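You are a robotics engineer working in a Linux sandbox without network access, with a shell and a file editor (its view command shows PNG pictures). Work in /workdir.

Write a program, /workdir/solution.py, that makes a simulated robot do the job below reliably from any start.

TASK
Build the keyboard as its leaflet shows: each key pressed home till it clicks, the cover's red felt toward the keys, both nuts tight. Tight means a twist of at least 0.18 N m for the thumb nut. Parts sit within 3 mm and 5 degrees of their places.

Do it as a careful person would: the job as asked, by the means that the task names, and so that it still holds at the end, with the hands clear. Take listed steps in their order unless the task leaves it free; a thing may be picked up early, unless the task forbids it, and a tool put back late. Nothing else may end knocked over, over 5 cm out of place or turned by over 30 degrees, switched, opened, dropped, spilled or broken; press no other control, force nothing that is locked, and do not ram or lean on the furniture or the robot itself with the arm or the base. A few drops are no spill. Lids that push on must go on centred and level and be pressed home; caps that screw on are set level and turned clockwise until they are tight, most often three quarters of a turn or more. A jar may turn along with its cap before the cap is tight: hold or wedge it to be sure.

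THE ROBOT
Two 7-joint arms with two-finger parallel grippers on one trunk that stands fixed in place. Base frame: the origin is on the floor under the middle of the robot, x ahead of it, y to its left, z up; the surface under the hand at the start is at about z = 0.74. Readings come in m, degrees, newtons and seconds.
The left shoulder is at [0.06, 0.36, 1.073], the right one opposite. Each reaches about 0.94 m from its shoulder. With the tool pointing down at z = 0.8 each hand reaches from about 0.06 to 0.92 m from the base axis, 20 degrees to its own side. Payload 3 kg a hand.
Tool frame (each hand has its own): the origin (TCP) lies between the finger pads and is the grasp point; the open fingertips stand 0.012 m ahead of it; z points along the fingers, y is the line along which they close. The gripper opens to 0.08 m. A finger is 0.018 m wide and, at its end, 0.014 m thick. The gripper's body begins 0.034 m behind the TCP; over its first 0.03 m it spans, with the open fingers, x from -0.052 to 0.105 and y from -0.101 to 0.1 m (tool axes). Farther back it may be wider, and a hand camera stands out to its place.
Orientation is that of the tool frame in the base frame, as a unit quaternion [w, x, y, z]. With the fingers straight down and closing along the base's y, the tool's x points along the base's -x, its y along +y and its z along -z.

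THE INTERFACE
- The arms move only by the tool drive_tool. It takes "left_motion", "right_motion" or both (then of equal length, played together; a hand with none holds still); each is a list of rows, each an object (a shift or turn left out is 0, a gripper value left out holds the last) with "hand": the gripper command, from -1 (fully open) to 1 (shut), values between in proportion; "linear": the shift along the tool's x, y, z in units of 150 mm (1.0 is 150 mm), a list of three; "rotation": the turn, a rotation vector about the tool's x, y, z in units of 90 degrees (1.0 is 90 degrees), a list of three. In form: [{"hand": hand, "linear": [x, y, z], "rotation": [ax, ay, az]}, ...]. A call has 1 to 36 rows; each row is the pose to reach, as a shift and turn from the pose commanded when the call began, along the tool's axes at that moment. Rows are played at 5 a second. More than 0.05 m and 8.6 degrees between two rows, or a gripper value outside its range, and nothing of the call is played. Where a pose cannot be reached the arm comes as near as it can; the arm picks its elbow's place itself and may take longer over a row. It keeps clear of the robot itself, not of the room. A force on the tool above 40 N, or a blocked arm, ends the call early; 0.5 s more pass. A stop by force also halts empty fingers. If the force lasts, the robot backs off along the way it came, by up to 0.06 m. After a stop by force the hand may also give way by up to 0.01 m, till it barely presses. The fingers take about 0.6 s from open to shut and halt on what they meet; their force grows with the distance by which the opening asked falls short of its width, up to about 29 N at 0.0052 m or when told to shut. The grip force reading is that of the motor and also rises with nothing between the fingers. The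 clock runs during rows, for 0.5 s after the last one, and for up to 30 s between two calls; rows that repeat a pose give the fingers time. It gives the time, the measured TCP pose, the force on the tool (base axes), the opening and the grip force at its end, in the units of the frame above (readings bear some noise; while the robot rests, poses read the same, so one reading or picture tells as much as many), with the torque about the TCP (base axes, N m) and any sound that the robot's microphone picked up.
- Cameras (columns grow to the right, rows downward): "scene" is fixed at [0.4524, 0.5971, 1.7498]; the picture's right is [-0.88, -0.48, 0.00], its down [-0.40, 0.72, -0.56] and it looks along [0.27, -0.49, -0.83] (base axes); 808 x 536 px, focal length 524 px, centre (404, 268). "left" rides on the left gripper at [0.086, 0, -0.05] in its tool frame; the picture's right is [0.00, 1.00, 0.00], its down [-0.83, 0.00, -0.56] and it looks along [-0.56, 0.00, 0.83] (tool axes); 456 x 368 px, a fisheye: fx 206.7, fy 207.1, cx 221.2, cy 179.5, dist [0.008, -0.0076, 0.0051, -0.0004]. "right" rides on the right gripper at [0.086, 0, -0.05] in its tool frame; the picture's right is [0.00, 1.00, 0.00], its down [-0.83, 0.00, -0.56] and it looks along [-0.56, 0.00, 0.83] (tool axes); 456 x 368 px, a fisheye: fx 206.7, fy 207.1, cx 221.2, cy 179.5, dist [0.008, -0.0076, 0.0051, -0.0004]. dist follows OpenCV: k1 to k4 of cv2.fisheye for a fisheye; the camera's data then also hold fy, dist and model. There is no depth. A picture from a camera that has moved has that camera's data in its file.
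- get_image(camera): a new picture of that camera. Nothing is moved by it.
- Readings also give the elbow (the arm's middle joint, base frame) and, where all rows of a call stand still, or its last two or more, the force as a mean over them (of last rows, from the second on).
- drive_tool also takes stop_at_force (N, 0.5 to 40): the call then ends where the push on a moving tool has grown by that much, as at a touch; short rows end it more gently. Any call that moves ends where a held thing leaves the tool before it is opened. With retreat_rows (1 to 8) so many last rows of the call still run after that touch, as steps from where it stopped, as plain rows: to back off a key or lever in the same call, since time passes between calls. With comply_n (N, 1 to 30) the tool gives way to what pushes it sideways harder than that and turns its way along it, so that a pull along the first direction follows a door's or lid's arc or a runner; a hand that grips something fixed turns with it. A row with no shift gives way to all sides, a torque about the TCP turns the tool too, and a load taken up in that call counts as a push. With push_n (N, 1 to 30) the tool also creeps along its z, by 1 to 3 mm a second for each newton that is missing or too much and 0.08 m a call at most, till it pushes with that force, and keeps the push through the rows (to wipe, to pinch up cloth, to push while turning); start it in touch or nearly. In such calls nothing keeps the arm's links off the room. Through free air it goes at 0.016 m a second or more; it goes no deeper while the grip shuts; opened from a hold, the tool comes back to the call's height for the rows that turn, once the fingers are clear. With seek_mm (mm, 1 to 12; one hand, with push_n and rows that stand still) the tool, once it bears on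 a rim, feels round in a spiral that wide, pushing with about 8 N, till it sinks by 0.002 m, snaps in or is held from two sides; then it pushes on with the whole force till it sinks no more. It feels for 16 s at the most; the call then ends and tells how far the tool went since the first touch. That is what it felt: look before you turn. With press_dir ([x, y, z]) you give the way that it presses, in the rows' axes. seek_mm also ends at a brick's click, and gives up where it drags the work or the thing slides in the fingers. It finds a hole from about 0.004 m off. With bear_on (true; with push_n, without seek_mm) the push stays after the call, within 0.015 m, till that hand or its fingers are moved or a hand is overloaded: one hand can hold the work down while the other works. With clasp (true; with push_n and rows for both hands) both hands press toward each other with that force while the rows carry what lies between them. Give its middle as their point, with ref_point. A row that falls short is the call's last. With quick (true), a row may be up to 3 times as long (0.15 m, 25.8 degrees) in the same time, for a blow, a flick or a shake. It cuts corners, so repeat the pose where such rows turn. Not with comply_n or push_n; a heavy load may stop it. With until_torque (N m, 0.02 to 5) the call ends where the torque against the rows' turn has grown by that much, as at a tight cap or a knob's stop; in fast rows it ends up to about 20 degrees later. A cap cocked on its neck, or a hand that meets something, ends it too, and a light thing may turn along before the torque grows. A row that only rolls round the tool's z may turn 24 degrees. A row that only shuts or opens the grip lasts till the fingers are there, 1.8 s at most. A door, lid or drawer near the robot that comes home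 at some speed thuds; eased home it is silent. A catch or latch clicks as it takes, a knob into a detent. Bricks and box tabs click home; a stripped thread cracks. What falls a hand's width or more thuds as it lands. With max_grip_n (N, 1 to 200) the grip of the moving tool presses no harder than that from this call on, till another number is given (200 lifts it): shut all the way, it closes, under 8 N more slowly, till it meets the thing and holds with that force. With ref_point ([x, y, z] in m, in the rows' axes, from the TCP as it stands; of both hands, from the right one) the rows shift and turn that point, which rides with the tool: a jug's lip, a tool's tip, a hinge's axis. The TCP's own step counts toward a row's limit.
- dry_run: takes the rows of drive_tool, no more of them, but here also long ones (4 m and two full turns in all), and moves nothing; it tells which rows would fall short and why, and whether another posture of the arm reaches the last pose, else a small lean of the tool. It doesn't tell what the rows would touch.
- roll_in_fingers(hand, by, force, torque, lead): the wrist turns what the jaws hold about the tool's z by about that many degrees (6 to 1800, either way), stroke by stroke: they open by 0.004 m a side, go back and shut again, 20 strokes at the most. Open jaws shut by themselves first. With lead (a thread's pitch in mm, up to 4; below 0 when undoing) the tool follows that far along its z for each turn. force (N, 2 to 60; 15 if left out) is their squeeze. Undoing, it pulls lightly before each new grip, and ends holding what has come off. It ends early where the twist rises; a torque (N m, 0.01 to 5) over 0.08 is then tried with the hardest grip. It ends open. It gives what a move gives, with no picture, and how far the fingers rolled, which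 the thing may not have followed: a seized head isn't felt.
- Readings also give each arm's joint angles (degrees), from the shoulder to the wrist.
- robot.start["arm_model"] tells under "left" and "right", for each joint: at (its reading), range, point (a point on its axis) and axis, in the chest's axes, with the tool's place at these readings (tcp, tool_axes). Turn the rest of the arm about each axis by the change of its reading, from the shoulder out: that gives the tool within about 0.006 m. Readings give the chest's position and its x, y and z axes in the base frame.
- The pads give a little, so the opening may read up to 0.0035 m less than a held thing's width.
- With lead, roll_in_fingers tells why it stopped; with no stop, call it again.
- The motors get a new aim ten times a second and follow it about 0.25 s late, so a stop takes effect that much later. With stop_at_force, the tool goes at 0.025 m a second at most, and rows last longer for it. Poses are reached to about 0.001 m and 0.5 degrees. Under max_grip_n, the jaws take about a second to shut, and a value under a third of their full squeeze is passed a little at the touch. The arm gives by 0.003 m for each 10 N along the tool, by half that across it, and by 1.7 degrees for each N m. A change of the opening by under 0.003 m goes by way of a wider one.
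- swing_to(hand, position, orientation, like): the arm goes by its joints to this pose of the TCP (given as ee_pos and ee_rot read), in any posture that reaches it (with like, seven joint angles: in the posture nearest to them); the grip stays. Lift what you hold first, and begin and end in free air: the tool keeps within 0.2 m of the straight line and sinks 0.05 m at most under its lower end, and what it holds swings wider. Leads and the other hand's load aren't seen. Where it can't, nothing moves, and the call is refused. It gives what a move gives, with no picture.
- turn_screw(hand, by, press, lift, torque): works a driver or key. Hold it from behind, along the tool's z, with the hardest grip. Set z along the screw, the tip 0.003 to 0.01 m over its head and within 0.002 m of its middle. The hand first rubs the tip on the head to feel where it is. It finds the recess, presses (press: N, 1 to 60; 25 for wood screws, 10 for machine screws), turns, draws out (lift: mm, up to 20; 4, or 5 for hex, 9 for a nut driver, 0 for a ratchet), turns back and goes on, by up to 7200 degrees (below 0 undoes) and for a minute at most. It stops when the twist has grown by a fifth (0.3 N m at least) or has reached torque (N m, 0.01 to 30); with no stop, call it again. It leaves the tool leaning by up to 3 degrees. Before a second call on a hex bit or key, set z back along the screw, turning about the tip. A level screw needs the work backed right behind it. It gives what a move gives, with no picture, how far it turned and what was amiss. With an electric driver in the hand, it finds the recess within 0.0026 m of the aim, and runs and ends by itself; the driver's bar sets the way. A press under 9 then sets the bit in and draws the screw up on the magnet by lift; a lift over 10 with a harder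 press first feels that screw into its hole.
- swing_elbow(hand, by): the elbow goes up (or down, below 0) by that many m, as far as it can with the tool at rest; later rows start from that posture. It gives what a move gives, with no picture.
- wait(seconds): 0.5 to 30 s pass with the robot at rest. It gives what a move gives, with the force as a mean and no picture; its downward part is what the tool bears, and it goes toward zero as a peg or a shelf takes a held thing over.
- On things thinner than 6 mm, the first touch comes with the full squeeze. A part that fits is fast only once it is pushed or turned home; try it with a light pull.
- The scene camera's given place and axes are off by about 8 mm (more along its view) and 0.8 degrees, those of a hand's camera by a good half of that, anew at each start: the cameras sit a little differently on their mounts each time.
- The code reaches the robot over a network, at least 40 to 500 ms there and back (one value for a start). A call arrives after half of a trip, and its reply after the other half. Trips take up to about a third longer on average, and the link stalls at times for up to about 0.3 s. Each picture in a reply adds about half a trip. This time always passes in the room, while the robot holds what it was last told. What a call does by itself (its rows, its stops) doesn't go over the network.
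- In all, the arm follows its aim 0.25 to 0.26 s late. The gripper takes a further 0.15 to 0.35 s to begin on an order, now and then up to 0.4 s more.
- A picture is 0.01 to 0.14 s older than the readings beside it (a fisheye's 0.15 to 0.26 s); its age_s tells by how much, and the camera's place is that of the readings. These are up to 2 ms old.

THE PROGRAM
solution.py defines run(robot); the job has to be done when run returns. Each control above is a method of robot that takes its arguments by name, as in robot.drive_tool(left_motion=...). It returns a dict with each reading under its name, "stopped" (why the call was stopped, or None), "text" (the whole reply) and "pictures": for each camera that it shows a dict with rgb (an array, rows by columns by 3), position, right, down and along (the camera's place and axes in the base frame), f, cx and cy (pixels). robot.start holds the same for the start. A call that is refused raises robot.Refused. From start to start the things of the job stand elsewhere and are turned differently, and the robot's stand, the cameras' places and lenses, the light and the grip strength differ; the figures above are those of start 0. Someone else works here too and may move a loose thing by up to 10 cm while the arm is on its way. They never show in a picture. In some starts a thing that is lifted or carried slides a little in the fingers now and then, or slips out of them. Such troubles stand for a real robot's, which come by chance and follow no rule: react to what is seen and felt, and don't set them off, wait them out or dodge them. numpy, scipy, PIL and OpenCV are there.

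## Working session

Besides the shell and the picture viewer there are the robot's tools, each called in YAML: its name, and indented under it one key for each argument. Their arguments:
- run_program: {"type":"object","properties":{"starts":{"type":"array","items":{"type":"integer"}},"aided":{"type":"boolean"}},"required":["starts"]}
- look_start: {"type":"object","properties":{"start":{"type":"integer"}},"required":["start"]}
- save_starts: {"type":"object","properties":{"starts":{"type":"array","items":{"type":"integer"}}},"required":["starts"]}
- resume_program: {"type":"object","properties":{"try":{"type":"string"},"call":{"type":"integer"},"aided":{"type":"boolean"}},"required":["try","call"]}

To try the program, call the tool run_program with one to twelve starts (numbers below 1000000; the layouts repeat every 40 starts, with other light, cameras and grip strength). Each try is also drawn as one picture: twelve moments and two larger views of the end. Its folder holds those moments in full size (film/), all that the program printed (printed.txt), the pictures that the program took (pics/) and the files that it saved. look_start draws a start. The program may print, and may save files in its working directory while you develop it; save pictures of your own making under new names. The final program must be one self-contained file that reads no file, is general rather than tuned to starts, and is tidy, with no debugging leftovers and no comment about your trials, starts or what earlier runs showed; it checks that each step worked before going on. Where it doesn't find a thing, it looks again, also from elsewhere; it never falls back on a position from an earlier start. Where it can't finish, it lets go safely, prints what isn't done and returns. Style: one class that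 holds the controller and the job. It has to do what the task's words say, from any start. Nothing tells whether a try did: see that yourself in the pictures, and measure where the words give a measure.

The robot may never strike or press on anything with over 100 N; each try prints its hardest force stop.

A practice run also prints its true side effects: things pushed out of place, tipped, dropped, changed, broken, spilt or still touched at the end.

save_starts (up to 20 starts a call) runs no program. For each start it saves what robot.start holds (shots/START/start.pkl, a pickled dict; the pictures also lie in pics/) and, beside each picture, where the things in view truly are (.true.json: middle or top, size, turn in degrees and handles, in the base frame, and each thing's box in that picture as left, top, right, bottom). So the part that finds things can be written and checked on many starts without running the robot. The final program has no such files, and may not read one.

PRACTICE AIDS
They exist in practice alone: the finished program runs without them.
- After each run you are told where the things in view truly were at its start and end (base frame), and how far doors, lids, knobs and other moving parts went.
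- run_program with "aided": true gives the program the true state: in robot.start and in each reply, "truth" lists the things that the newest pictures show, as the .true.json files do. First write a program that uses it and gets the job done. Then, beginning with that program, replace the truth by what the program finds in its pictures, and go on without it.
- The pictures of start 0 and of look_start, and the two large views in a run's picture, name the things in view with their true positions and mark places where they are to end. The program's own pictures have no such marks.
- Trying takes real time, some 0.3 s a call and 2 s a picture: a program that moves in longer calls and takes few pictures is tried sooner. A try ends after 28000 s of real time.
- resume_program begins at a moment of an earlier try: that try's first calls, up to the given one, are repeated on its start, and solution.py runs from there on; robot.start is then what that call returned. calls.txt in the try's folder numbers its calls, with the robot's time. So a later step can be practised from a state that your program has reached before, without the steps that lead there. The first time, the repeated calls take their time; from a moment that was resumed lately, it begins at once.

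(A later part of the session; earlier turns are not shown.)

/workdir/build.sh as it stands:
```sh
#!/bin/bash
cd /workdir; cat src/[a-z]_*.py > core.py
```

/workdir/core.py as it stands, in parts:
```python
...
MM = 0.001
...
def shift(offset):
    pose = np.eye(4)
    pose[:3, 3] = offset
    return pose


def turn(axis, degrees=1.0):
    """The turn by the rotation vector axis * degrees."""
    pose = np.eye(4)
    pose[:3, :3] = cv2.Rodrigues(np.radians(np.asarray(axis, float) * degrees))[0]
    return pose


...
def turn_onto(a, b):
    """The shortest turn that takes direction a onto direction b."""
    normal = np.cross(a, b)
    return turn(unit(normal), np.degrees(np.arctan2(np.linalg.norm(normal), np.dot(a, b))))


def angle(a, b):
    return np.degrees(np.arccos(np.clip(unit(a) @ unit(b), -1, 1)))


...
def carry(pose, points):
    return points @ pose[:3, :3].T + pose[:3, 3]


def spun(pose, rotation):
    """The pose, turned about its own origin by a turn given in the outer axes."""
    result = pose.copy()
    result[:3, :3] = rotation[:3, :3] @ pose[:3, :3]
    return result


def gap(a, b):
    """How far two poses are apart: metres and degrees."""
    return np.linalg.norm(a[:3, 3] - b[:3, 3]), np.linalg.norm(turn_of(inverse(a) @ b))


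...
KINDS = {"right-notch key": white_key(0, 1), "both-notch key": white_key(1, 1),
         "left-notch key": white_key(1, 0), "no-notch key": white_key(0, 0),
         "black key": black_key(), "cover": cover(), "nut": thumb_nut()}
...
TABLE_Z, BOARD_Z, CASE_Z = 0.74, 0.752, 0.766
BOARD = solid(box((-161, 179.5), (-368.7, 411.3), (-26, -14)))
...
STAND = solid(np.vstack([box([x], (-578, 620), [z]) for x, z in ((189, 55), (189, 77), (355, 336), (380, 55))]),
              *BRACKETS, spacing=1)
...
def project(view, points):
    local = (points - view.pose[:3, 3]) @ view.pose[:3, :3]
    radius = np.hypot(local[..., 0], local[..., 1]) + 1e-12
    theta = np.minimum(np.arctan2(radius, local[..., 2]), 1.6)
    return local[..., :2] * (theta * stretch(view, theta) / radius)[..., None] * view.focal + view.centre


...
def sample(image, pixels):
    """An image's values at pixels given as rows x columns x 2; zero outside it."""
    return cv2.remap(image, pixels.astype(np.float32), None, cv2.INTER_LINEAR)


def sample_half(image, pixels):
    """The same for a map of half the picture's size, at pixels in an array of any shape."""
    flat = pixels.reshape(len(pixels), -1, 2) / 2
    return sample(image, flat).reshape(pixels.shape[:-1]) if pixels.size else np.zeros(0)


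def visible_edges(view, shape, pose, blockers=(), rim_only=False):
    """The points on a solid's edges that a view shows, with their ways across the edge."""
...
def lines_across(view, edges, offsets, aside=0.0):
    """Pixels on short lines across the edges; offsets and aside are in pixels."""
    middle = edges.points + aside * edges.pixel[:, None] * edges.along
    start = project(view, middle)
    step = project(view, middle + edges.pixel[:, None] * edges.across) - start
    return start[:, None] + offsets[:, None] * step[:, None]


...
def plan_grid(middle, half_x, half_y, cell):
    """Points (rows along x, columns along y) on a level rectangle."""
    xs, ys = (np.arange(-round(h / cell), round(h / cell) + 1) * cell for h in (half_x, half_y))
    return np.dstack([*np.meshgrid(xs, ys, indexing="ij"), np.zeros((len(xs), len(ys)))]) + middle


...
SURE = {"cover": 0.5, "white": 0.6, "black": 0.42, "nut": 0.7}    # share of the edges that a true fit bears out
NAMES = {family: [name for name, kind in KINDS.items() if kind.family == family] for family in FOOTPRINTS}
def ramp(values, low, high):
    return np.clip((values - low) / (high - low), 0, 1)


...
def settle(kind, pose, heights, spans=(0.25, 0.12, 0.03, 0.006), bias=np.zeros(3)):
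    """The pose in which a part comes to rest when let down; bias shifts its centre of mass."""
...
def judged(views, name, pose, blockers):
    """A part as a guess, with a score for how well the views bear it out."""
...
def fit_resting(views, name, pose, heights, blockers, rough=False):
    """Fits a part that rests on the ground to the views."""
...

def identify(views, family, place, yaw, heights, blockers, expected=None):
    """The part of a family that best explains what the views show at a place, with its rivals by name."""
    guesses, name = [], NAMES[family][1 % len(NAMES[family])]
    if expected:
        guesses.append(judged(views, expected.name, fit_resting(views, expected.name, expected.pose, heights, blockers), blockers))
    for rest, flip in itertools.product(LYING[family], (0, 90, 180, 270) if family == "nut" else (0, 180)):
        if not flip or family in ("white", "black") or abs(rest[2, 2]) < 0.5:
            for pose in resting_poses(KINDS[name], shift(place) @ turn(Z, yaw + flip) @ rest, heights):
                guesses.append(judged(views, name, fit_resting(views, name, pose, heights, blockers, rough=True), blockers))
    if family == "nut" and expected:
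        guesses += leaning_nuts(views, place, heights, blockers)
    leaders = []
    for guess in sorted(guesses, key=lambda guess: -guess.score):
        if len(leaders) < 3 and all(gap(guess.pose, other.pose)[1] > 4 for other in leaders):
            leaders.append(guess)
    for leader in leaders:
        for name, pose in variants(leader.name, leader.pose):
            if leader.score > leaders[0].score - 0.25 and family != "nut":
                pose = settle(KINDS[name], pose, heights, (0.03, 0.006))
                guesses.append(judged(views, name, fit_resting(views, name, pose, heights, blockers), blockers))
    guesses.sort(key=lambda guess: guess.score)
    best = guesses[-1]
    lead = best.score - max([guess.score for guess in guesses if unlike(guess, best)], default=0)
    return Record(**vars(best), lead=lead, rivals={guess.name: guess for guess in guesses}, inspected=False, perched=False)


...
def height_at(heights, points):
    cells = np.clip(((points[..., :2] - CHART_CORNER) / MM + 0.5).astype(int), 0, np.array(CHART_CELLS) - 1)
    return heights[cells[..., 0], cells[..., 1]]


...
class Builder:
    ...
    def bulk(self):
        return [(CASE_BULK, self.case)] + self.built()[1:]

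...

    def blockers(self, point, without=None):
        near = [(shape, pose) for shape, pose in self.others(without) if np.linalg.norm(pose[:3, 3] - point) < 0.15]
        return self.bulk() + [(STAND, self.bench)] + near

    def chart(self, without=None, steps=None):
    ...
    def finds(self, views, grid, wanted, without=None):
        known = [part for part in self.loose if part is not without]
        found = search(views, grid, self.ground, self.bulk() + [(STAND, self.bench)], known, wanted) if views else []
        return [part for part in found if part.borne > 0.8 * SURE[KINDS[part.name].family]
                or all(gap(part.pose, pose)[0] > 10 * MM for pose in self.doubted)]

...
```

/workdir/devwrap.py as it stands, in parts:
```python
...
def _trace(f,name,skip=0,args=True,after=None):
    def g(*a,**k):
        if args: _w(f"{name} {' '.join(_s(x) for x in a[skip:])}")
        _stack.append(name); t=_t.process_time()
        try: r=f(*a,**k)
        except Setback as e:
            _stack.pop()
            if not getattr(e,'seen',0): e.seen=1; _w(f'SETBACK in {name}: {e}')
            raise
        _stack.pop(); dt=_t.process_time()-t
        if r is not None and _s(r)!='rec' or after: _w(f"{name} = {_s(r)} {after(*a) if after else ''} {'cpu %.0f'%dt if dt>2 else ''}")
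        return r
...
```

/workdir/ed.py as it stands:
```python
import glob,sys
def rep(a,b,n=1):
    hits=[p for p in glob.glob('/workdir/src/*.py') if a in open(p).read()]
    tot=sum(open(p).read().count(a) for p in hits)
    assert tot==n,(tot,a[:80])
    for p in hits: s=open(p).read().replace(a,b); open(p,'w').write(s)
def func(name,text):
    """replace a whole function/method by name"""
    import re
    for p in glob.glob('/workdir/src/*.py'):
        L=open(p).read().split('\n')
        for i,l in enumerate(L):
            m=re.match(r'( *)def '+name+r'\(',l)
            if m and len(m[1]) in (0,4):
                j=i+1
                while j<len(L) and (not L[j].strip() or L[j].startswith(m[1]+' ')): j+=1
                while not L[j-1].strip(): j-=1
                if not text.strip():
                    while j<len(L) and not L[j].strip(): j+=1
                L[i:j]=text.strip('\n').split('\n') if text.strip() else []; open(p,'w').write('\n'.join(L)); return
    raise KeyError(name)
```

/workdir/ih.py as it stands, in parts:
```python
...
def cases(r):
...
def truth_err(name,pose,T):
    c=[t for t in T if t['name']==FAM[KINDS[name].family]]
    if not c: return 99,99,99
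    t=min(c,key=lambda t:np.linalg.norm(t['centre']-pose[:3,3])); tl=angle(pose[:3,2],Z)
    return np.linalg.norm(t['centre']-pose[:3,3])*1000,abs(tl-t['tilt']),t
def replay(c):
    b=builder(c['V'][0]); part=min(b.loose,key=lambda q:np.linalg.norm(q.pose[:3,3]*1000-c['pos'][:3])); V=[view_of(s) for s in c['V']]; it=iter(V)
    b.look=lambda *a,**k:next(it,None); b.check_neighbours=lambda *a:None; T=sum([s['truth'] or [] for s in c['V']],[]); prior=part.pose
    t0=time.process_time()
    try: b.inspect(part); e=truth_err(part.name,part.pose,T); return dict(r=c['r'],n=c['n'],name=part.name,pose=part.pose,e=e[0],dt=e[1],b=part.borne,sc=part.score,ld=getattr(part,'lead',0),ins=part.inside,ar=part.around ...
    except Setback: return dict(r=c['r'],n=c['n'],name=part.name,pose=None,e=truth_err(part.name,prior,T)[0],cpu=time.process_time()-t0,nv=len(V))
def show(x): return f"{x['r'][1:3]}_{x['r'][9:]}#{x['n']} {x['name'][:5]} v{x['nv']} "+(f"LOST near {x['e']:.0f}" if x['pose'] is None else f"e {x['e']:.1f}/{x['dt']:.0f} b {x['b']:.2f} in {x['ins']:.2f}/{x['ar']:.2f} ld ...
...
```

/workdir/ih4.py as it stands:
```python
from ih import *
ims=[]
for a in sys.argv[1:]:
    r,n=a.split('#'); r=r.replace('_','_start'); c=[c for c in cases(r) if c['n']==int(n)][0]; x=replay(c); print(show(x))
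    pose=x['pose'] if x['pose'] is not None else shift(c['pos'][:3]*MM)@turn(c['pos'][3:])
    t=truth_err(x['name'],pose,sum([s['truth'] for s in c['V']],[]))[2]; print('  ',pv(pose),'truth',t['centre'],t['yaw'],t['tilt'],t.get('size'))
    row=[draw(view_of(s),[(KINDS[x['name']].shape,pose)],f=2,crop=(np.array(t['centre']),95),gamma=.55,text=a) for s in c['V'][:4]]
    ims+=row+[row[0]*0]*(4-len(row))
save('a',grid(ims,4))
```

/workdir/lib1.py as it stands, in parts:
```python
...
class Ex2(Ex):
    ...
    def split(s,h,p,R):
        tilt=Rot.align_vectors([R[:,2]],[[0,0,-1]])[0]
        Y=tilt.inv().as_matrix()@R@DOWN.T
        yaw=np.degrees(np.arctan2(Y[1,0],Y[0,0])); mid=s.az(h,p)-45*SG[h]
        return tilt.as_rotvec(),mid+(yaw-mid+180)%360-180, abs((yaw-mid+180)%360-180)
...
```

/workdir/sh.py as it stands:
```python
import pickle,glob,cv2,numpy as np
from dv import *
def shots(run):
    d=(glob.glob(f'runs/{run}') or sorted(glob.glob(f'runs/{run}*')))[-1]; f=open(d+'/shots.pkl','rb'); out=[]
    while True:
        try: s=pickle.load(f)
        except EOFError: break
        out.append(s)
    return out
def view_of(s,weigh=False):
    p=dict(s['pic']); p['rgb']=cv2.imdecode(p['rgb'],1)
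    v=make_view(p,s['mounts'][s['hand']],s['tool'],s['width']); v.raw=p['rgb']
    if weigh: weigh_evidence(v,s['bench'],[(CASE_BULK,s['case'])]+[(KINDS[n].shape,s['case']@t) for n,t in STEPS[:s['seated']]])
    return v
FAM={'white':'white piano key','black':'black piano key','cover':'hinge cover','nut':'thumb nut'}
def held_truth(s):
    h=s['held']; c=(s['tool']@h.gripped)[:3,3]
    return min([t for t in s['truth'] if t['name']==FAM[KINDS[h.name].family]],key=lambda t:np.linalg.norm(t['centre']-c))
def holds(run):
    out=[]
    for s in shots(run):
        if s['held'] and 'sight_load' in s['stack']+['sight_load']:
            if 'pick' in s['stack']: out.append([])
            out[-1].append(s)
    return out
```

View /workdir/v/a.png

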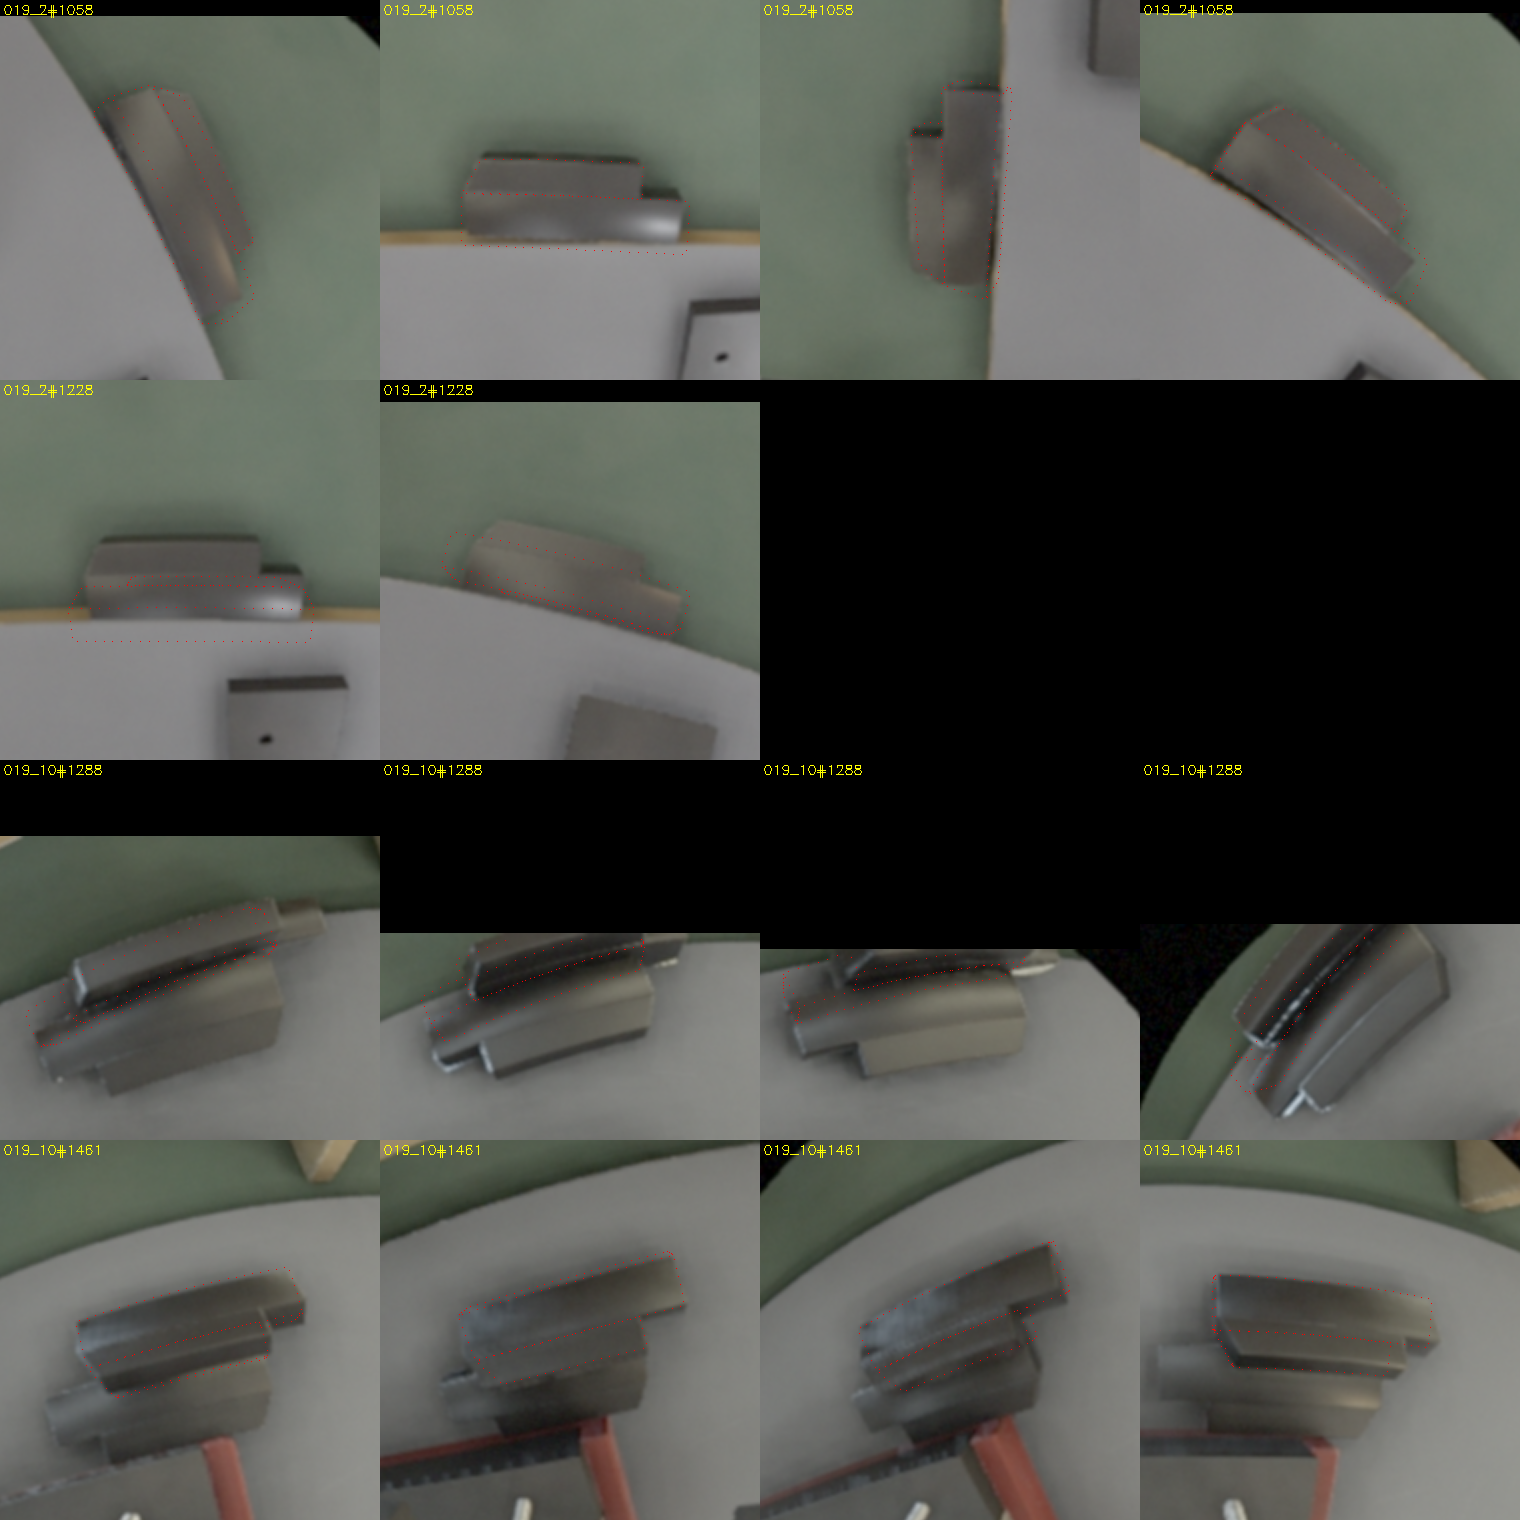

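```bash
cd /workdir; export OMP_NUM_THREADS=1 OPENBLAS_NUM_THREADS=1; sed -n '112,159p' src/b_geom.py; sed -n '55,93p' src/g_reach.py; sed -n '1,12p' src/e_case.py
```

```text
    return shape


def assembled(members):
    """One solid made of (solid, pose) members."""
    shape = Record()
    shape.planes = np.vstack([s.planes @ inverse(pose) for s, pose in members])
    counts = np.cumsum([0] + [len(s.planes) for s, _ in members])
    shape.starts = np.concatenate([s.starts + n for (s, _), n in zip(members, counts)])
    for name in ("points", "corners"):
        setattr(shape, name, np.vstack([carry(pose, getattr(s, name)) for s, pose in members]))
    for name in ("along", "faces"):
        setattr(shape, name, np.vstack([getattr(s, name) @ pose[:3, :3].T for s, pose in members]))
    for name in ("length", "sharp"):
        setattr(shape, name, np.concatenate([getattr(s, name) for s, _ in members]))
    return shape


def distance_to(shape, points):
    """Roughly how far points lie outside a solid; below zero inside."""
    heights = points @ shape.planes[:, :3].T + shape.planes[:, 3]
    return np.maximum.reduceat(heights, shape.starts, axis=1).min(axis=1)


def contains(shape, points):
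    return distance_to(shape, points) < 0


def hides(shape, eye, points, margin=-0.05 * MM):
    """Which points the solid, grown by margin, hides from the eye."""
    normals, offsets = shape.planes[:, :3], shape.planes[:, 3] - margin
    near, far = normals @ eye + offsets, points @ normals.T + offsets
    crossing = near / np.where(near == far, 1e-12, near - far)
    enter = np.where(near > 0, np.where(far < 0, crossing, 2.0), 0.0)
    leave = np.where((near <= 0) & (far > 0), crossing, 1.0)
    return (np.maximum.reduceat(enter, shape.starts, axis=1)
            < np.minimum.reduceat(leave, shape.starts, axis=1)).any(axis=1)




def top_of(shape, points):
    """The height of a solid's top over each point's x and y; zero beside it."""
    slope = shape.planes[:, 2]
    levels = -(points[:, :2] @ shape.planes[:, :2].T + shape.planes[:, 3]) / np.where(abs(slope) < 1e-6, 1e-6, slope)
    tops = np.minimum.reduceat(np.where(slope > -1e-6, levels, 9), shape.starts, axis=1)
    bottoms = np.maximum.reduceat(np.where(slope > -1e-6, -9, levels), shape.starts, axis=1)
    return np.where(tops > bottoms, np.maximum(tops, 0), 0).max(axis=1)
    sweep += 360 * round((wrist_roll(hand, end) - wrist_roll(hand, start) - sweep) / 360)
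    return np.array([shift(start[:3, 3] + s * (end[:3, 3] - start[:3, 3])) @ turn(leans[0] + s * (leans[1] - leans[0]))
                     @ turn(Z, first + s * sweep) @ POINTING_DOWN for s in shares])


def draw_heights(members):
    """A chart (1 mm cells) of the heights of the table and of (solid, pose) members on it."""
    heights = np.full(CHART_CELLS, TABLE_Z, np.float32)
    for shape, pose in members:
        if not np.array_equal(getattr(shape, "drawn_at", None), pose):
            placed = assembled([(shape, pose)])
            low, high = (np.clip((end(placed.corners[:, :2], axis=0) - CHART_CORNER) / MM + more, 0, CHART_CELLS).astype(int)
                         for end, more in ((np.min, 0), (np.max, 2)))
            cells = np.dstack(np.mgrid[low[0]:high[0], low[1]:high[1]]) * MM + CHART_CORNER
            shape.drawn_at, shape.area = pose.copy(), np.s_[low[0]:high[0], low[1]:high[1]]
            shape.drawn = np.array([top_of(placed, row) for row in cells]).reshape(cells.shape[:2])
        heights[shape.area] = np.maximum(heights[shape.area], shape.drawn)
    return heights


def height_at(heights, points):
    cells = np.clip(((points[..., :2] - CHART_CORNER) / MM + 0.5).astype(int), 0, np.array(CHART_CELLS) - 1)
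    return heights[cells[..., 0], cells[..., 1]]


def make_chart(heights, case, unsure=()):
    """What the hand must keep off: heights, also widened, and the places where something unseen may lie."""
    near, wide = (cv2.dilate(heights, cv2.getStructuringElement(cv2.MORPH_ELLIPSE, (n, n))) for n in (3, 15))
    return Record(heights=heights, near=near, wide=wide, case=case, unsure=unsure)


def stand_distance(case, points):
    """How far points are from the ledge and the leaflets that lean back over it."""
    x = (points - case[:3, 3]) @ case[:3, 0] - LEDGE_X
    z = points[..., 2] - case[2, 3]
    return np.maximum(np.maximum(-x, LEDGE_Z[0] - z), (z - LEDGE_Z[1]) * 0.54 - x * 0.84)


def place_points(tools, points):


# ---------------------------------------------------------------- the case and the cameras' mounts

def plan_grid(middle, half_x, half_y, cell):
    """Points (rows along x, columns along y) on a level rectangle."""
    xs, ys = (np.arange(-round(h / cell), round(h / cell) + 1) * cell for h in (half_x, half_y))
    return np.dstack([*np.meshgrid(xs, ys, indexing="ij"), np.zeros((len(xs), len(ys)))]) + middle


def spot_case(view, middle, half_x, half_y):
    """Where the case's brass pins and red rim fit a picture best, and how well (up to 1)."""
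```

```bash
cd /workdir; export OMP_NUM_THREADS=1 OPENBLAS_NUM_THREADS=1; cat > e2.py <<'E'
from ed import *
rep('''def identify(views, family, place, yaw, heights, blockers, expected=None):''','''def edge_field(view):
    """The edges in a picture, as numbers with twice their angle and a size of up to one."""
    down, right = np.gradient(view.rgb, axis=(0, 1))
    squares, slope = np.sum((right + 1j * down) ** 2, axis=2), np.sqrt(np.sum(right ** 2 + down ** 2, axis=2)) + 1e-3
    field = squares / slope / (slope + 2.7 + 0.053 * view.rgb.mean(axis=2))
    return cv2.GaussianBlur(np.dstack([field.real, field.imag]), (0, 0), 1)


def best_shift(views, fields, shape, pose):
    """Slides a solid over the ground to where the pictures have the most of its edges; gives their share and the pose."""
    offsets, shares, length = plan_grid(np.zeros(3), 19.5 * MM, 19.5 * MM, 1.5 * MM).reshape(-1, 1, 3), 0, 1e-6
    for view, field in zip(views, fields):
        edges = visible_edges(view, shape, pose)
        if len(edges.points) > 1:
            across = np.diff(lines_across(view, edges, np.arange(2)), axis=1)[::2, 0] @ [1, 1j]
            seen = sample(field, project(view, edges.points[::2] + offsets)) @ [1, 1j]
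            shares = shares + (seen * (abs(across) / across) ** 2).real @ edges.weight[::2]
            length += edges.weight[::2].sum()
    return np.max(shares) / length, shift(offsets[np.argmax(shares), 0]) @ pose


def unrest(kind, pose, heights):
    """How unlikely it is that a part rests in a pose: it would sink in, drop or tip."""
    distance, degrees = gap(settle(kind, pose, cv2.erode(heights, np.ones((5, 5))), (0.12, 0.03)), pose)
    return 0.05 * ramp(degrees, 3, 8) + 0.2 * ramp(distance, 2 * MM, 12 * MM)


def keys_nearby(views, guess, heights, blockers):
    """Guesses from trying a key every way round, and all over the place where the views bear it out only in part."""
    kind, fields = KINDS[guess.name], [edge_field(view) for view in views]
    upward = max(np.vstack([guess.pose[:3, :3].T, -guess.pose[:3, :3].T]), key=lambda axis: axis[2])
    under = height_at(heights, plan_grid(guess.pose[:3, 3], 30 * MM, 30 * MM, 10 * MM))
    stances = [(spun(guess.pose, turn_onto(upward, Z)), z) for z in (TABLE_Z, BOARD_Z) if (abs(under - z) < MM).any()]
    if angle(upward, Z) > 3:
        stances.append((guess.pose, carry(guess.pose, kind.shape.corners)[:, 2].min()))
    rolls, yaws = ((0, 90, 180, 270), (0,)) if kind.family == "white" else ((0, 30, 60, 90, 180, 270, 300, 330), (0, 5, -5))
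    starts, guesses = [], []
    for name, (stance, floor), flip, roll, yaw in itertools.product(NAMES[kind.family], stances, (0, 180), rolls, yaws):
        pose = spun(stance, turn(Z, yaw)) @ turn(Z, flip) @ turn(X, roll)
        pose[2, 3] += floor - carry(pose, KINDS[name].shape.corners)[:, 2].min()
        starts.append((*best_shift(views, fields, KINDS[name].shape, pose), name))
    for _, pose, name in sorted(starts, key=lambda start: -start[0])[:10]:
        guesses.append(judged(views, name, fit_resting(views, name, pose, heights, blockers), blockers))
        guesses[-1].score -= unrest(KINDS[name], guesses[-1].pose, heights)
    return guesses


def identify(views, family, place, yaw, heights, blockers, expected=None):''')
rep('''    guesses.sort(key=lambda guess: guess.score)
    best = guesses[-1]
''','''    best = max(guesses, key=lambda guess: guess.score)
    if best.borne < 1.22 * SURE[family] and best.inside > 0.4 and family in ("white", "black"):
        guesses += keys_nearby(views, best, heights, blockers)
    guesses.sort(key=lambda guess: guess.score)
    best = guesses[-1]
''')
rep('''        return self.bulk() + [(STAND, self.bench)] + near
''','''        return self.fixtures() + near
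''')
rep('''    def blockers(self, point, without=None):''','''    def fixtures(self):
        """What may hide a loose part, other than loose parts."""
        return self.bulk() + [(STAND, self.bench), (BOARD, shift(-2 * MM * Z) @ self.bench)]

    def blockers(self, point, without=None):''')
rep('''self.ground, self.bulk() + [(STAND, self.bench)], known, wanted)''','''self.ground, self.fixtures(), known, wanted)''')
E
python e2.py; ./build.sh; cat > ih6.py <<'E'
from ih import *
C={}
for a in sys.argv[1:]:
    r,ns=a.split('#'); r=r.replace('_','_start'); C=cases(r)
    for n in ns.split(','):
        x=replay([c for c in C if c['n']==int(n)][0]); print(show(x),'cpu %.0f'%x['cpu'],flush=True)
E
python ih6.py 019_0#306,324,398 019_9#130 019_10#552,565,1288,1364,1390,1412,1441,1461 019_35#223,299,888,952 > o1.txt 2>&1 & python ih6.py 019_2#197,1058,1079,1107,1132,1214,1228,1240,1260,1320 017_0#337,405,1134,1185,1230,1375 > o2.txt 2>&1; wait; cat o1.txt o2.txt
```

```text
19_0#306 left- v2 e 1.9/0 b 0.81 in 0.81/0.00 ld 0.05  cpu 8
19_0#324 left- v4 e 1.9/0 b 0.78 in 0.78/0.00 ld 0.05  cpu 4
19_0#398 right v4 e 0.5/0 b 0.82 in 0.86/0.00 ld 0.05  cpu 4
19_9#130 right v4 e 0.3/0 b 0.82 in 0.80/0.00 ld 0.05  cpu 4
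19_10#552 left- v2 e 0.9/0 b 0.83 in 0.83/0.00 ld 0.05  cpu 3
19_10#565 left- v4 e 0.8/0 b 0.84 in 0.85/0.00 ld 0.05  cpu 2
19_10#1288 black v4 e 3.6/180 b 0.31 in 0.88/0.40 ld 0.01  cpu 23
19_10#1364 black v4 e 1.9/0 b 0.41 in 0.72/0.31 ld 0.03  cpu 41
19_10#1390 black v4 e 2.5/0 b 0.35 in 0.75/0.42 ld 0.07  cpu 26
19_10#1412 black v4 e 1.2/4 b 0.45 in 0.85/0.38 ld 0.13  cpu 32
19_10#1441 black v4 e 15.5/35 b 0.43 in 0.69/0.38 ld 0.04  cpu 14
19_10#1461 black v4 e 2.2/2 b 0.51 in 0.92/0.42 ld 0.06  cpu 24
19_35#223 left- v4 e 1.5/0 b 0.81 in 0.90/0.00 ld 0.05  cpu 4
19_35#299 left- v4 e 0.7/0 b 0.84 in 0.84/0.00 ld 0.05  cpu 6
19_35#888 black v4 e 1.0/0 b 0.52 in 0.97/0.09 ld 0.09  cpu 9
19_35#952 black v4 e 1.2/0 b 0.49 in 0.94/0.00 ld 0.10  cpu 14
19_2#197 black v4 e 1.9/0 b 0.32 in 0.94/0.05 ld 0.07  cpu 27
19_2#1058 black v4 e 1.9/0 b 0.49 in 0.92/0.01 ld 0.11  cpu 13
19_2#1079 black v4 e 6.0/22 b 0.33 in 0.88/0.04 ld 0.05  cpu 36
19_2#1107 black v4 LOST near 6 cpu 31
19_2#1132 black v4 e 3.3/5 b 0.46 in 0.92/0.00 ld 0.08  cpu 11
19_2#1214 black v2 e 3.4/3 b 0.45 in 0.86/0.00 ld 0.17  cpu 13
19_2#1228 black v2 e 2.2/0 b 0.53 in 0.85/0.00 ld 0.08  cpu 13
19_2#1240 black v4 e 2.1/3 b 0.51 in 0.88/0.00 ld 0.19  cpu 12
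19_2#1260 black v4 e 2.0/3 b 0.51 in 0.88/0.00 ld 0.19  cpu 12
19_2#1320 black v4 e 1.9/1 b 0.52 in 0.91/0.00 ld 0.09  cpu 13
17_0#337 left- v2 e 0.9/0 b 0.71 in 0.77/0.00 ld 0.05  cpu 4
17_0#405 left- v2 e 0.5/0 b 0.84 in 0.85/0.00 ld 0.05  cpu 4
17_0#1134 black v4 LOST near 15 cpu 31
17_0#1185 black v4 e 10.2/20 b 0.33 in 0.84/0.54 ld 0.03  cpu 27
17_0#1230 black v4 e 2.4/0 b 0.43 in 0.79/0.47 ld 0.06  cpu 23
17_0#1375 black v2 e 1.6/0 b 0.43 in 0.74/0.55 ld 0.12  cpu 12
```

```bash
cd /workdir; export OMP_NUM_THREADS=1 OPENBLAS_NUM_THREADS=1; python ih4.py 019_2#1079 019_2#1107 017_0#1185 019_10#1441
```

```text
19_2#1079 black v4 e 6.0/22 b 0.33 in 0.88/0.04 ld 0.05 
   [ 727.21 -504.56  751.43   -1.35 -148.17  100.25] truth [0.728, -0.507, 0.746] -93.0 90 [0.012, 0.077, 0.03]
19_2#1107 black v4 LOST near 6
   [ 696.5 -504.2  750.8   -0.6 -148.6  100.3] truth [0.696, -0.507, 0.746] -91.0 90 [0.012, 0.077, 0.03]
17_0#1185 black v4 e 10.2/20 b 0.33 in 0.84/0.54 ld 0.03 
   [590.59 -82.17 767.04   0.01   0.03 -60.03] truth [0.593, -0.082, 0.777] -146.0 20 [0.012, 0.077, 0.03]
19_10#1441 black v4 e 15.5/35 b 0.43 in 0.69/0.38 ld 0.04 
   [855.05 -76.34 757.84 -68.98  69.77 -69.76] truth [0.842, -0.075, 0.766] 180.0 55 [0.012, 0.077, 0.03]
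```

View /workdir/v/a.png

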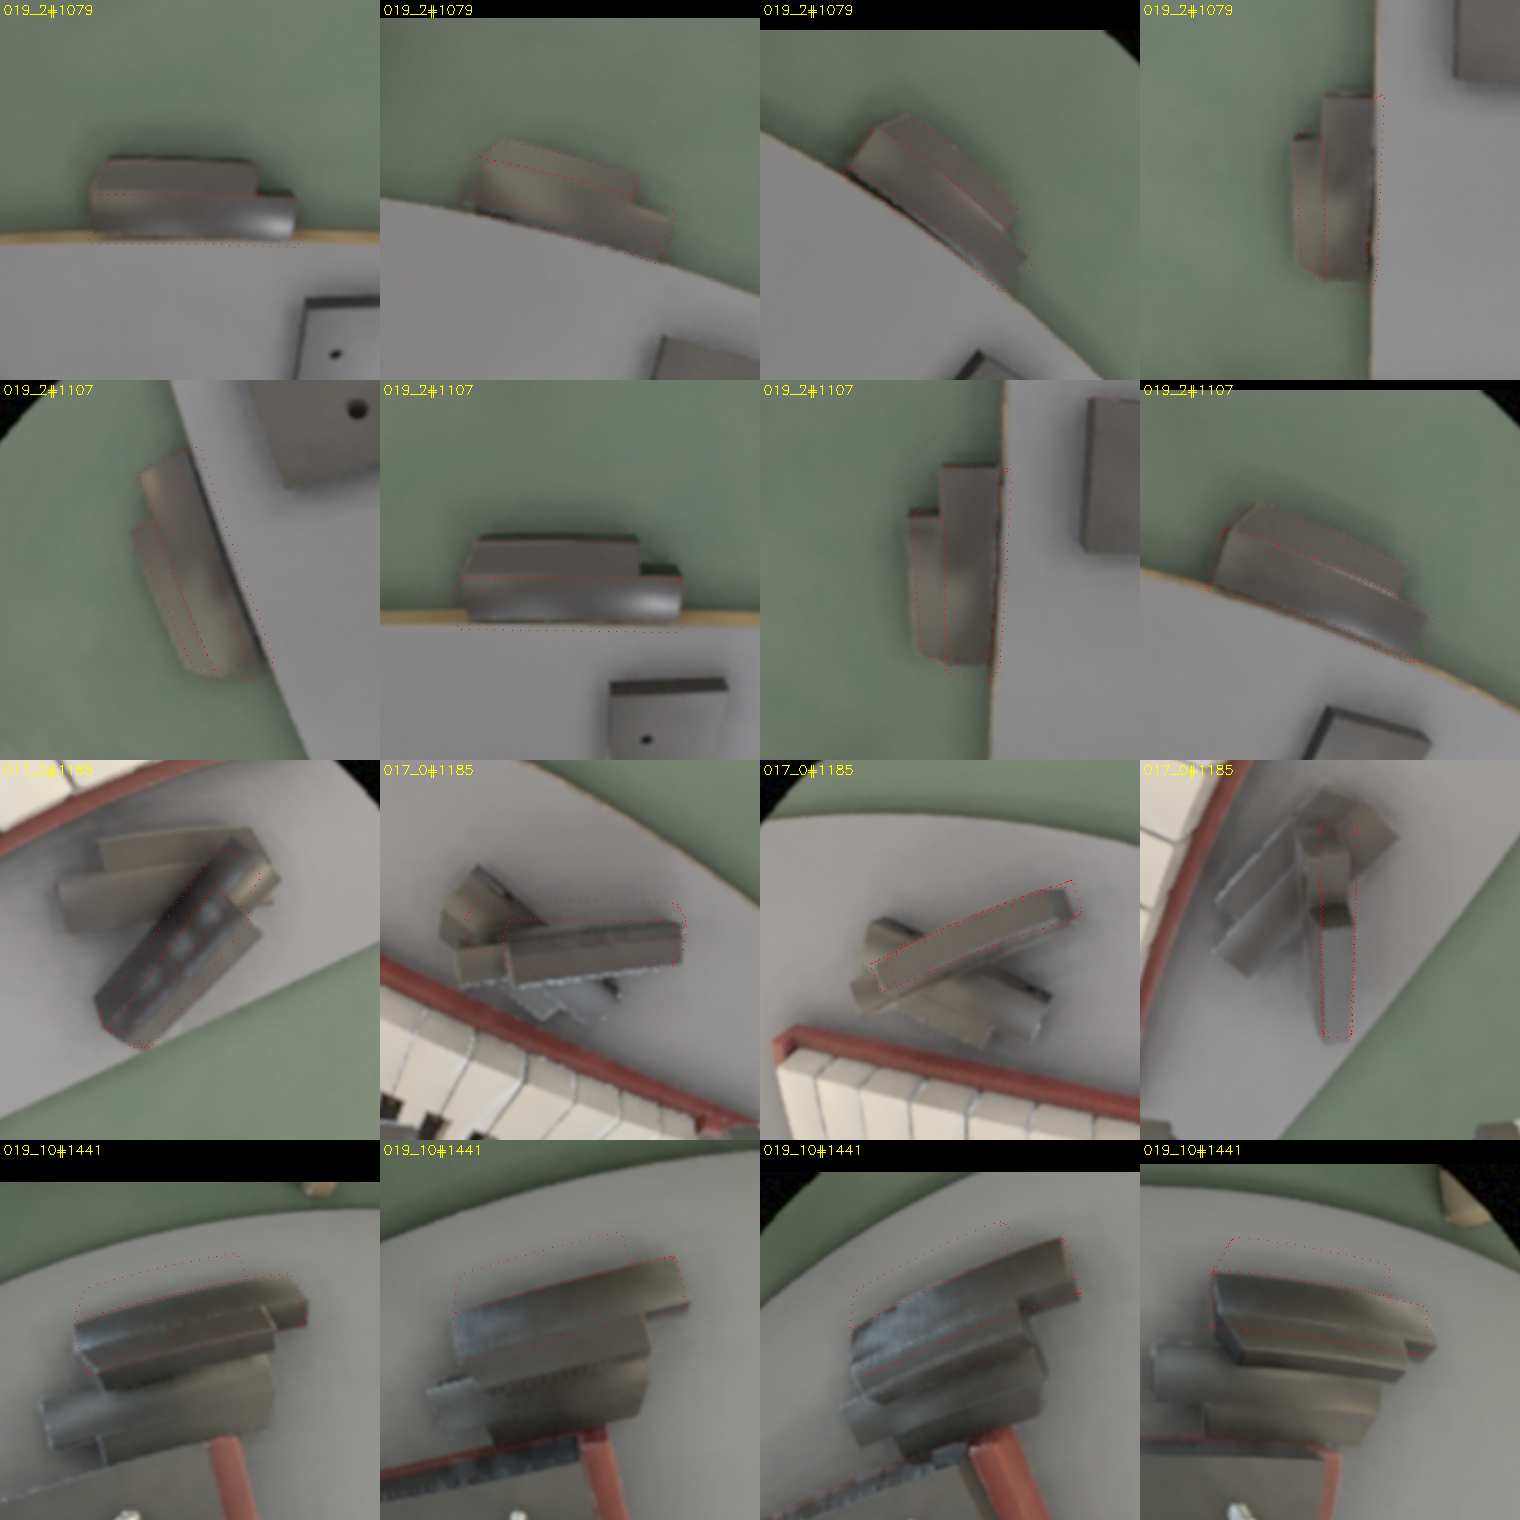

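```bash
cd /workdir; export OMP_NUM_THREADS=1 OPENBLAS_NUM_THREADS=1; cat > ih7.py <<'E'
from ih import *
import core
r,n=sys.argv[1].split('#'); c=[c for c in cases(r.replace('_','_start')) if c['n']==int(n)][0]
T=sum([s['truth'] for s in c['V']],[]); bs=core.best_shift; kn=core.keys_nearby; S=[]
def f(*a): r=bs(*a); S.append(r); return r
def g(views,guess,heights,blockers):
    S.clear(); G=kn(views,guess,heights,blockers); print('views',len(views),'guess %.2f'%guess.score,pv(guess.pose))
    for (sh,p),x in zip(sorted(S,key=lambda s:-s[0]),G): print('   %.3f'%sh,'e %.1f/%.0f'%truth_err(x.name,p,T)[:2],'-> %.1f/%.0f'%truth_err(x.name,x.pose,T)[:2],'b %.2f sc %.2f un %.2f'%(x.borne,x.score,unrest(KINDS[x.name],x.pose,heights)))
    print('   near truth',[('%.3f'%sh,'%.1f/%.0f'%truth_err(guess.name,p,T)[:2]) for sh,p in S if truth_err(guess.name,p,T)[0]<4 and truth_err(guess.name,p,T)[1]<8])
    return G
core.best_shift=f; core.keys_nearby=g; print(show(replay(c)))
E
python ih7.py 019_2#1079
```

```text
views 2 guess 0.59 [ 729.26 -504.36  749.99   -0.62 -153.17   94.  ]
   0.329 e 15.4/87 -> 15.9/84 b 0.41 sc 0.20 un 0.25
   0.325 e 2.7/3 -> 3.5/3 b 0.34 sc 0.38 un 0.21
   0.322 e 2.7/0 -> 3.6/0 b 0.36 sc 0.37 un 0.20
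   0.322 e 2.7/0 -> 3.6/0 b 0.34 sc 0.39 un 0.20
   0.320 e 2.7/3 -> 3.4/3 b 0.37 sc 0.36 un 0.23
   0.320 e 15.4/87 -> 16.0/84 b 0.42 sc 0.20 un 0.25
   0.319 e 4.9/27 -> 4.7/27 b 0.36 sc 0.58 un 0.00
   0.316 e 14.5/63 -> 13.7/63 b 0.50 sc 0.33 un 0.25
   0.309 e 1.2/3 -> 1.8/2 b 0.43 sc 0.49 un 0.20
   0.308 e 14.4/63 -> 13.6/63 b 0.50 sc 0.33 un 0.25
   near truth [('0.322', '2.7/0'), ('0.235', '2.7/0'), ('0.307', '1.2/0'), ('0.204', '2.7/0'), ('0.244', '2.7/0'), ('0.322', '2.7/0'), ('0.238', '2.7/0'), ('0.290', '1.2/0'), ('0.253', '3.2/0'), ('0.325', '2.7/3'), ('0.233', '2.7/3'), ('0.309', '1.2/3'), ('0.320', '2.7/3'), ('0.235', '2.7/3'), ('0.288', '2.1/3')]
views 2 guess 0.57 [ 727.17 -506.2   749.14    4.82 -129.34  118.89]
   0.320 e 2.5/0 -> 3.7/0 b 0.34 sc 0.39 un 0.21
   0.317 e 2.5/0 -> 3.6/0 b 0.36 sc 0.37 un 0.20
   0.305 e 2.5/0 -> 1.7/0 b 0.44 sc 0.57 un 0.13
   0.299 e 5.9/30 -> 5.2/29 b 0.35 sc 0.57 un 0.00
   0.297 e 15.8/0 -> 16.1/0 b 0.49 sc 0.32 un 0.24
   0.293 e 15.4/90 -> 15.6/90 b 0.25 sc 0.09 un 0.20
   0.292 e 15.8/0 -> 16.0/0 b 0.51 sc 0.34 un 0.24
   0.287 e 5.9/30 -> 5.1/29 b 0.34 sc 0.58 un 0.00
   0.286 e 3.3/5 -> 3.0/4 b 0.33 sc 0.52 un 0.06
   0.286 e 29.5/90 -> 29.6/90 b 0.37 sc 0.30 un 0.05
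   near truth [('0.320', '2.5/0'), ('0.241', '2.4/0'), ('0.305', '2.5/0'), ('0.209', '2.4/0'), ('0.234', '2.5/0'), ('0.317', '2.5/0'), ('0.241', '2.4/0'), ('0.279', '2.5/0'), ('0.248', '3.3/0'), ('0.286', '3.3/5'), ('0.241', '4.0/5'), ('0.284', '4.0/5'), ('0.278', '4.0/5'), ('0.250', '3.3/5'), ('0.265', '4.0/5')]
views 4 guess 0.56 [ 727.42 -504.37  750.02   -0.7  -153.07   94.25]
   0.332 e 14.4/90 -> 15.5/90 b 0.25 sc 0.13 un 0.20
   0.318 e 14.4/90 -> 15.5/90 b 0.24 sc 0.07 un 0.25
   0.318 e 14.7/90 -> 15.3/90 b 0.21 sc 0.07 un 0.25
   0.312 e 14.7/90 -> 15.1/90 b 0.20 sc 0.31 un 0.00
   0.291 e 24.0/90 -> 24.5/90 b 0.25 sc 0.25 un 0.06
   0.288 e 2.7/0 -> 3.4/0 b 0.29 sc 0.30 un 0.25
   0.288 e 2.7/3 -> 3.3/3 b 0.28 sc 0.35 un 0.19
   0.284 e 24.3/90 -> 24.5/90 b 0.24 sc 0.25 un 0.06
   0.282 e 3.4/0 -> 3.5/0 b 0.30 sc 0.52 un 0.00
   0.282 e 14.3/63 -> 13.5/63 b 0.39 sc 0.27 un 0.24
   near truth [('0.288', '2.7/0'), ('0.225', '2.7/0'), ('0.275', '1.3/0'), ('0.282', '3.4/0'), ('0.222', '2.7/0'), ('0.254', '2.4/0'), ('0.288', '2.7/3'), ('0.209', '1.3/3'), ('0.261', '1.3/3'), ('0.278', '2.7/3'), ('0.207', '2.7/3'), ('0.249', '2.4/3')]
views 3 guess 0.58 [ 727.21 -504.56  751.43   -1.35 -148.17  100.25]
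   0.342 e 15.5/90 -> 15.5/90 b 0.28 sc 0.15 un 0.20
   0.331 e 2.6/0 -> 3.6/0 b 0.35 sc 0.36 un 0.25
   0.331 e 15.6/90 -> 15.5/90 b 0.27 sc 0.10 un 0.25
   0.315 e 2.6/0 -> 3.6/0 b 0.36 sc 0.33 un 0.25
   0.304 e 16.0/0 -> 16.0/0 b 0.49 sc 0.33 un 0.24
   0.304 e 2.6/0 -> 2.0/0 b 0.41 sc 0.54 un 0.14
   0.298 e 15.9/90 -> 16.7/90 b 0.29 sc 0.12 un 0.23
   0.298 e 4.4/8 -> 3.9/9 b 0.36 sc 0.57 un 0.06
   0.297 e 16.0/0 -> 15.9/0 b 0.51 sc 0.34 un 0.24
   0.286 e 15.9/90 -> 16.7/90 b 0.28 sc 0.11 un 0.23
   near truth [('0.331', '2.6/0'), ('0.244', '2.6/0'), ('0.304', '2.6/0'), ('0.315', '2.6/0'), ('0.240', '2.6/0'), ('0.272', '2.6/0'), ('0.225', '3.3/0')]
19_2#1079 black v4 e 6.0/22 b 0.33 in 0.88/0.04 ld 0.05 
```

```bash
cd /workdir; export OMP_NUM_THREADS=1 OPENBLAS_NUM_THREADS=1; cat > e3.py <<'E'
from ed import *
func('best_shift','''
def best_shift(views, fields, kind, pose, heights):
    """Slides a part over the ground to where the pictures look most like it; gives the likeness and the pose."""
    offsets, likeness = plan_grid(np.zeros(3), 19.5 * MM, 19.5 * MM, 1.5 * MM).reshape(-1, 1, 3), 0
    points = carry(pose, kind.shape.points[::8]) + offsets
    sunk = (height_at(heights, points) - points[..., 2]).max(axis=1) > 3 * MM
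    for view, field in zip(views, fields):
        edges = visible_edges(view, kind.shape, pose)
        if len(edges.points) > 3:
            across = np.diff(lines_across(view, edges, np.arange(2)), axis=1)[::2, 0] @ [1, 1j]
            pixels = project(view, edges.points[::2] + offsets)
            seen = (sample(field, pixels) @ [1, 1j] * (abs(across) / across) ** 2).real
            filled = sample_half(view.evidence[kind.shade], 0.75 * pixels + 0.25 * pixels.mean(axis=1, keepdims=True))
            likeness = likeness + np.average(seen + 0.2 * filled, axis=1, weights=edges.weight[::2] + 1e-6)
    best = np.argmax(likeness - 9 * sunk)
    return (likeness - 9 * sunk)[best], shift(offsets[best, 0]) @ pose
''')
func('unrest','''
def unrest(kind, pose, heights):
    """How unlikely it is that a part rests in a pose: it would sink in, drop or tip."""
    distance, degrees = gap(settle(kind, pose, heights, (0.12, 0.03)), pose)
    return 0.05 * ramp(degrees, 3, 8) + 0.2 * ramp(distance, 2 * MM, 12 * MM)
''')
rep('''    starts, guesses = [], []
    for name, (stance''','''    starts, guesses, lenient = [], [], cv2.erode(heights, np.ones((9, 9)))
    for name, (stance''')
rep('''best_shift(views, fields, KINDS[name].shape, pose), name''','''best_shift(views, fields, KINDS[name], pose, lenient), name''')
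rep('''        guesses[-1].score -= unrest(KINDS[name], guesses[-1].pose, heights)''','''        guesses[-1].score -= min(unrest(KINDS[name], guesses[-1].pose, ground) for ground in (heights, lenient))''')
rep('''-start[0])[:10]:''','''-start[0])[:12]:''')
E
python e3.py; ./build.sh;  python ih6.py 019_0#306,398 019_10#552,1288,1364,1390,1412,1441,1461 019_35#223,888,952 > o1.txt 2>&1 & python ih6.py 019_2#197,1058,1079,1107,1132,1214,1228,1240,1320 017_0#1134,1185,1230,1375 > o2.txt 2>&1; wait; cat o1.txt o2.txt
```

```text
19_0#306 left- v2 e 1.9/0 b 0.81 in 0.81/0.00 ld 0.05  cpu 8
19_0#398 right v4 e 0.5/0 b 0.82 in 0.86/0.00 ld 0.05  cpu 4
19_10#552 left- v2 e 0.9/0 b 0.83 in 0.83/0.00 ld 0.05  cpu 3
19_10#1288 black v4 e 2.4/0 b 0.46 in 0.84/0.33 ld 0.05  cpu 7
19_10#1364 black v4 e 2.1/0 b 0.44 in 0.73/0.38 ld 0.05  cpu 51
19_10#1390 black v4 e 2.5/0 b 0.35 in 0.75/0.42 ld 0.07  cpu 35
19_10#1412 black v4 e 1.2/4 b 0.45 in 0.85/0.38 ld 0.02  cpu 43
19_10#1441 black v4 e 15.5/35 b 0.43 in 0.69/0.38 ld 0.04  cpu 17
19_10#1461 black v4 e 2.2/2 b 0.51 in 0.92/0.42 ld 0.06  cpu 30
19_35#223 left- v4 e 1.5/0 b 0.82 in 0.90/0.00 ld 0.06  cpu 5
19_35#888 black v4 e 1.0/0 b 0.52 in 0.97/0.09 ld 0.09  cpu 11
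19_35#952 black v4 e 1.2/0 b 0.49 in 0.94/0.00 ld 0.08  cpu 15
19_2#197 black v4 e 1.9/0 b 0.32 in 0.94/0.05 ld 0.07  cpu 30
19_2#1058 black v4 e 1.9/0 b 0.49 in 0.92/0.01 ld 0.08  cpu 14
19_2#1079 black v4 e 1.7/0 b 0.44 in 0.88/0.02 ld 0.09  cpu 18
19_2#1107 black v4 e 1.8/0 b 0.33 in 0.96/0.06 ld 0.06  cpu 39
19_2#1132 black v4 e 3.3/5 b 0.46 in 0.92/0.00 ld 0.08  cpu 14
19_2#1214 black v2 e 3.4/3 b 0.45 in 0.86/0.00 ld 0.09  cpu 14
19_2#1228 black v2 e 2.2/0 b 0.53 in 0.85/0.00 ld 0.10  cpu 18
19_2#1240 black v4 e 2.1/3 b 0.51 in 0.88/0.00 ld 0.08  cpu 15
19_2#1320 black v4 e 1.9/1 b 0.52 in 0.91/0.00 ld 0.09  cpu 16
17_0#1134 black v4 e 11.5/160 b 0.31 in 0.85/0.59 ld 0.01  cpu 38
17_0#1185 black v4 e 10.2/20 b 0.33 in 0.84/0.54 ld 0.03  cpu 32
17_0#1230 black v4 e 2.4/0 b 0.43 in 0.79/0.47 ld 0.06  cpu 26
17_0#1375 black v2 e 1.6/0 b 0.43 in 0.74/0.55 ld 0.05  cpu 14
```

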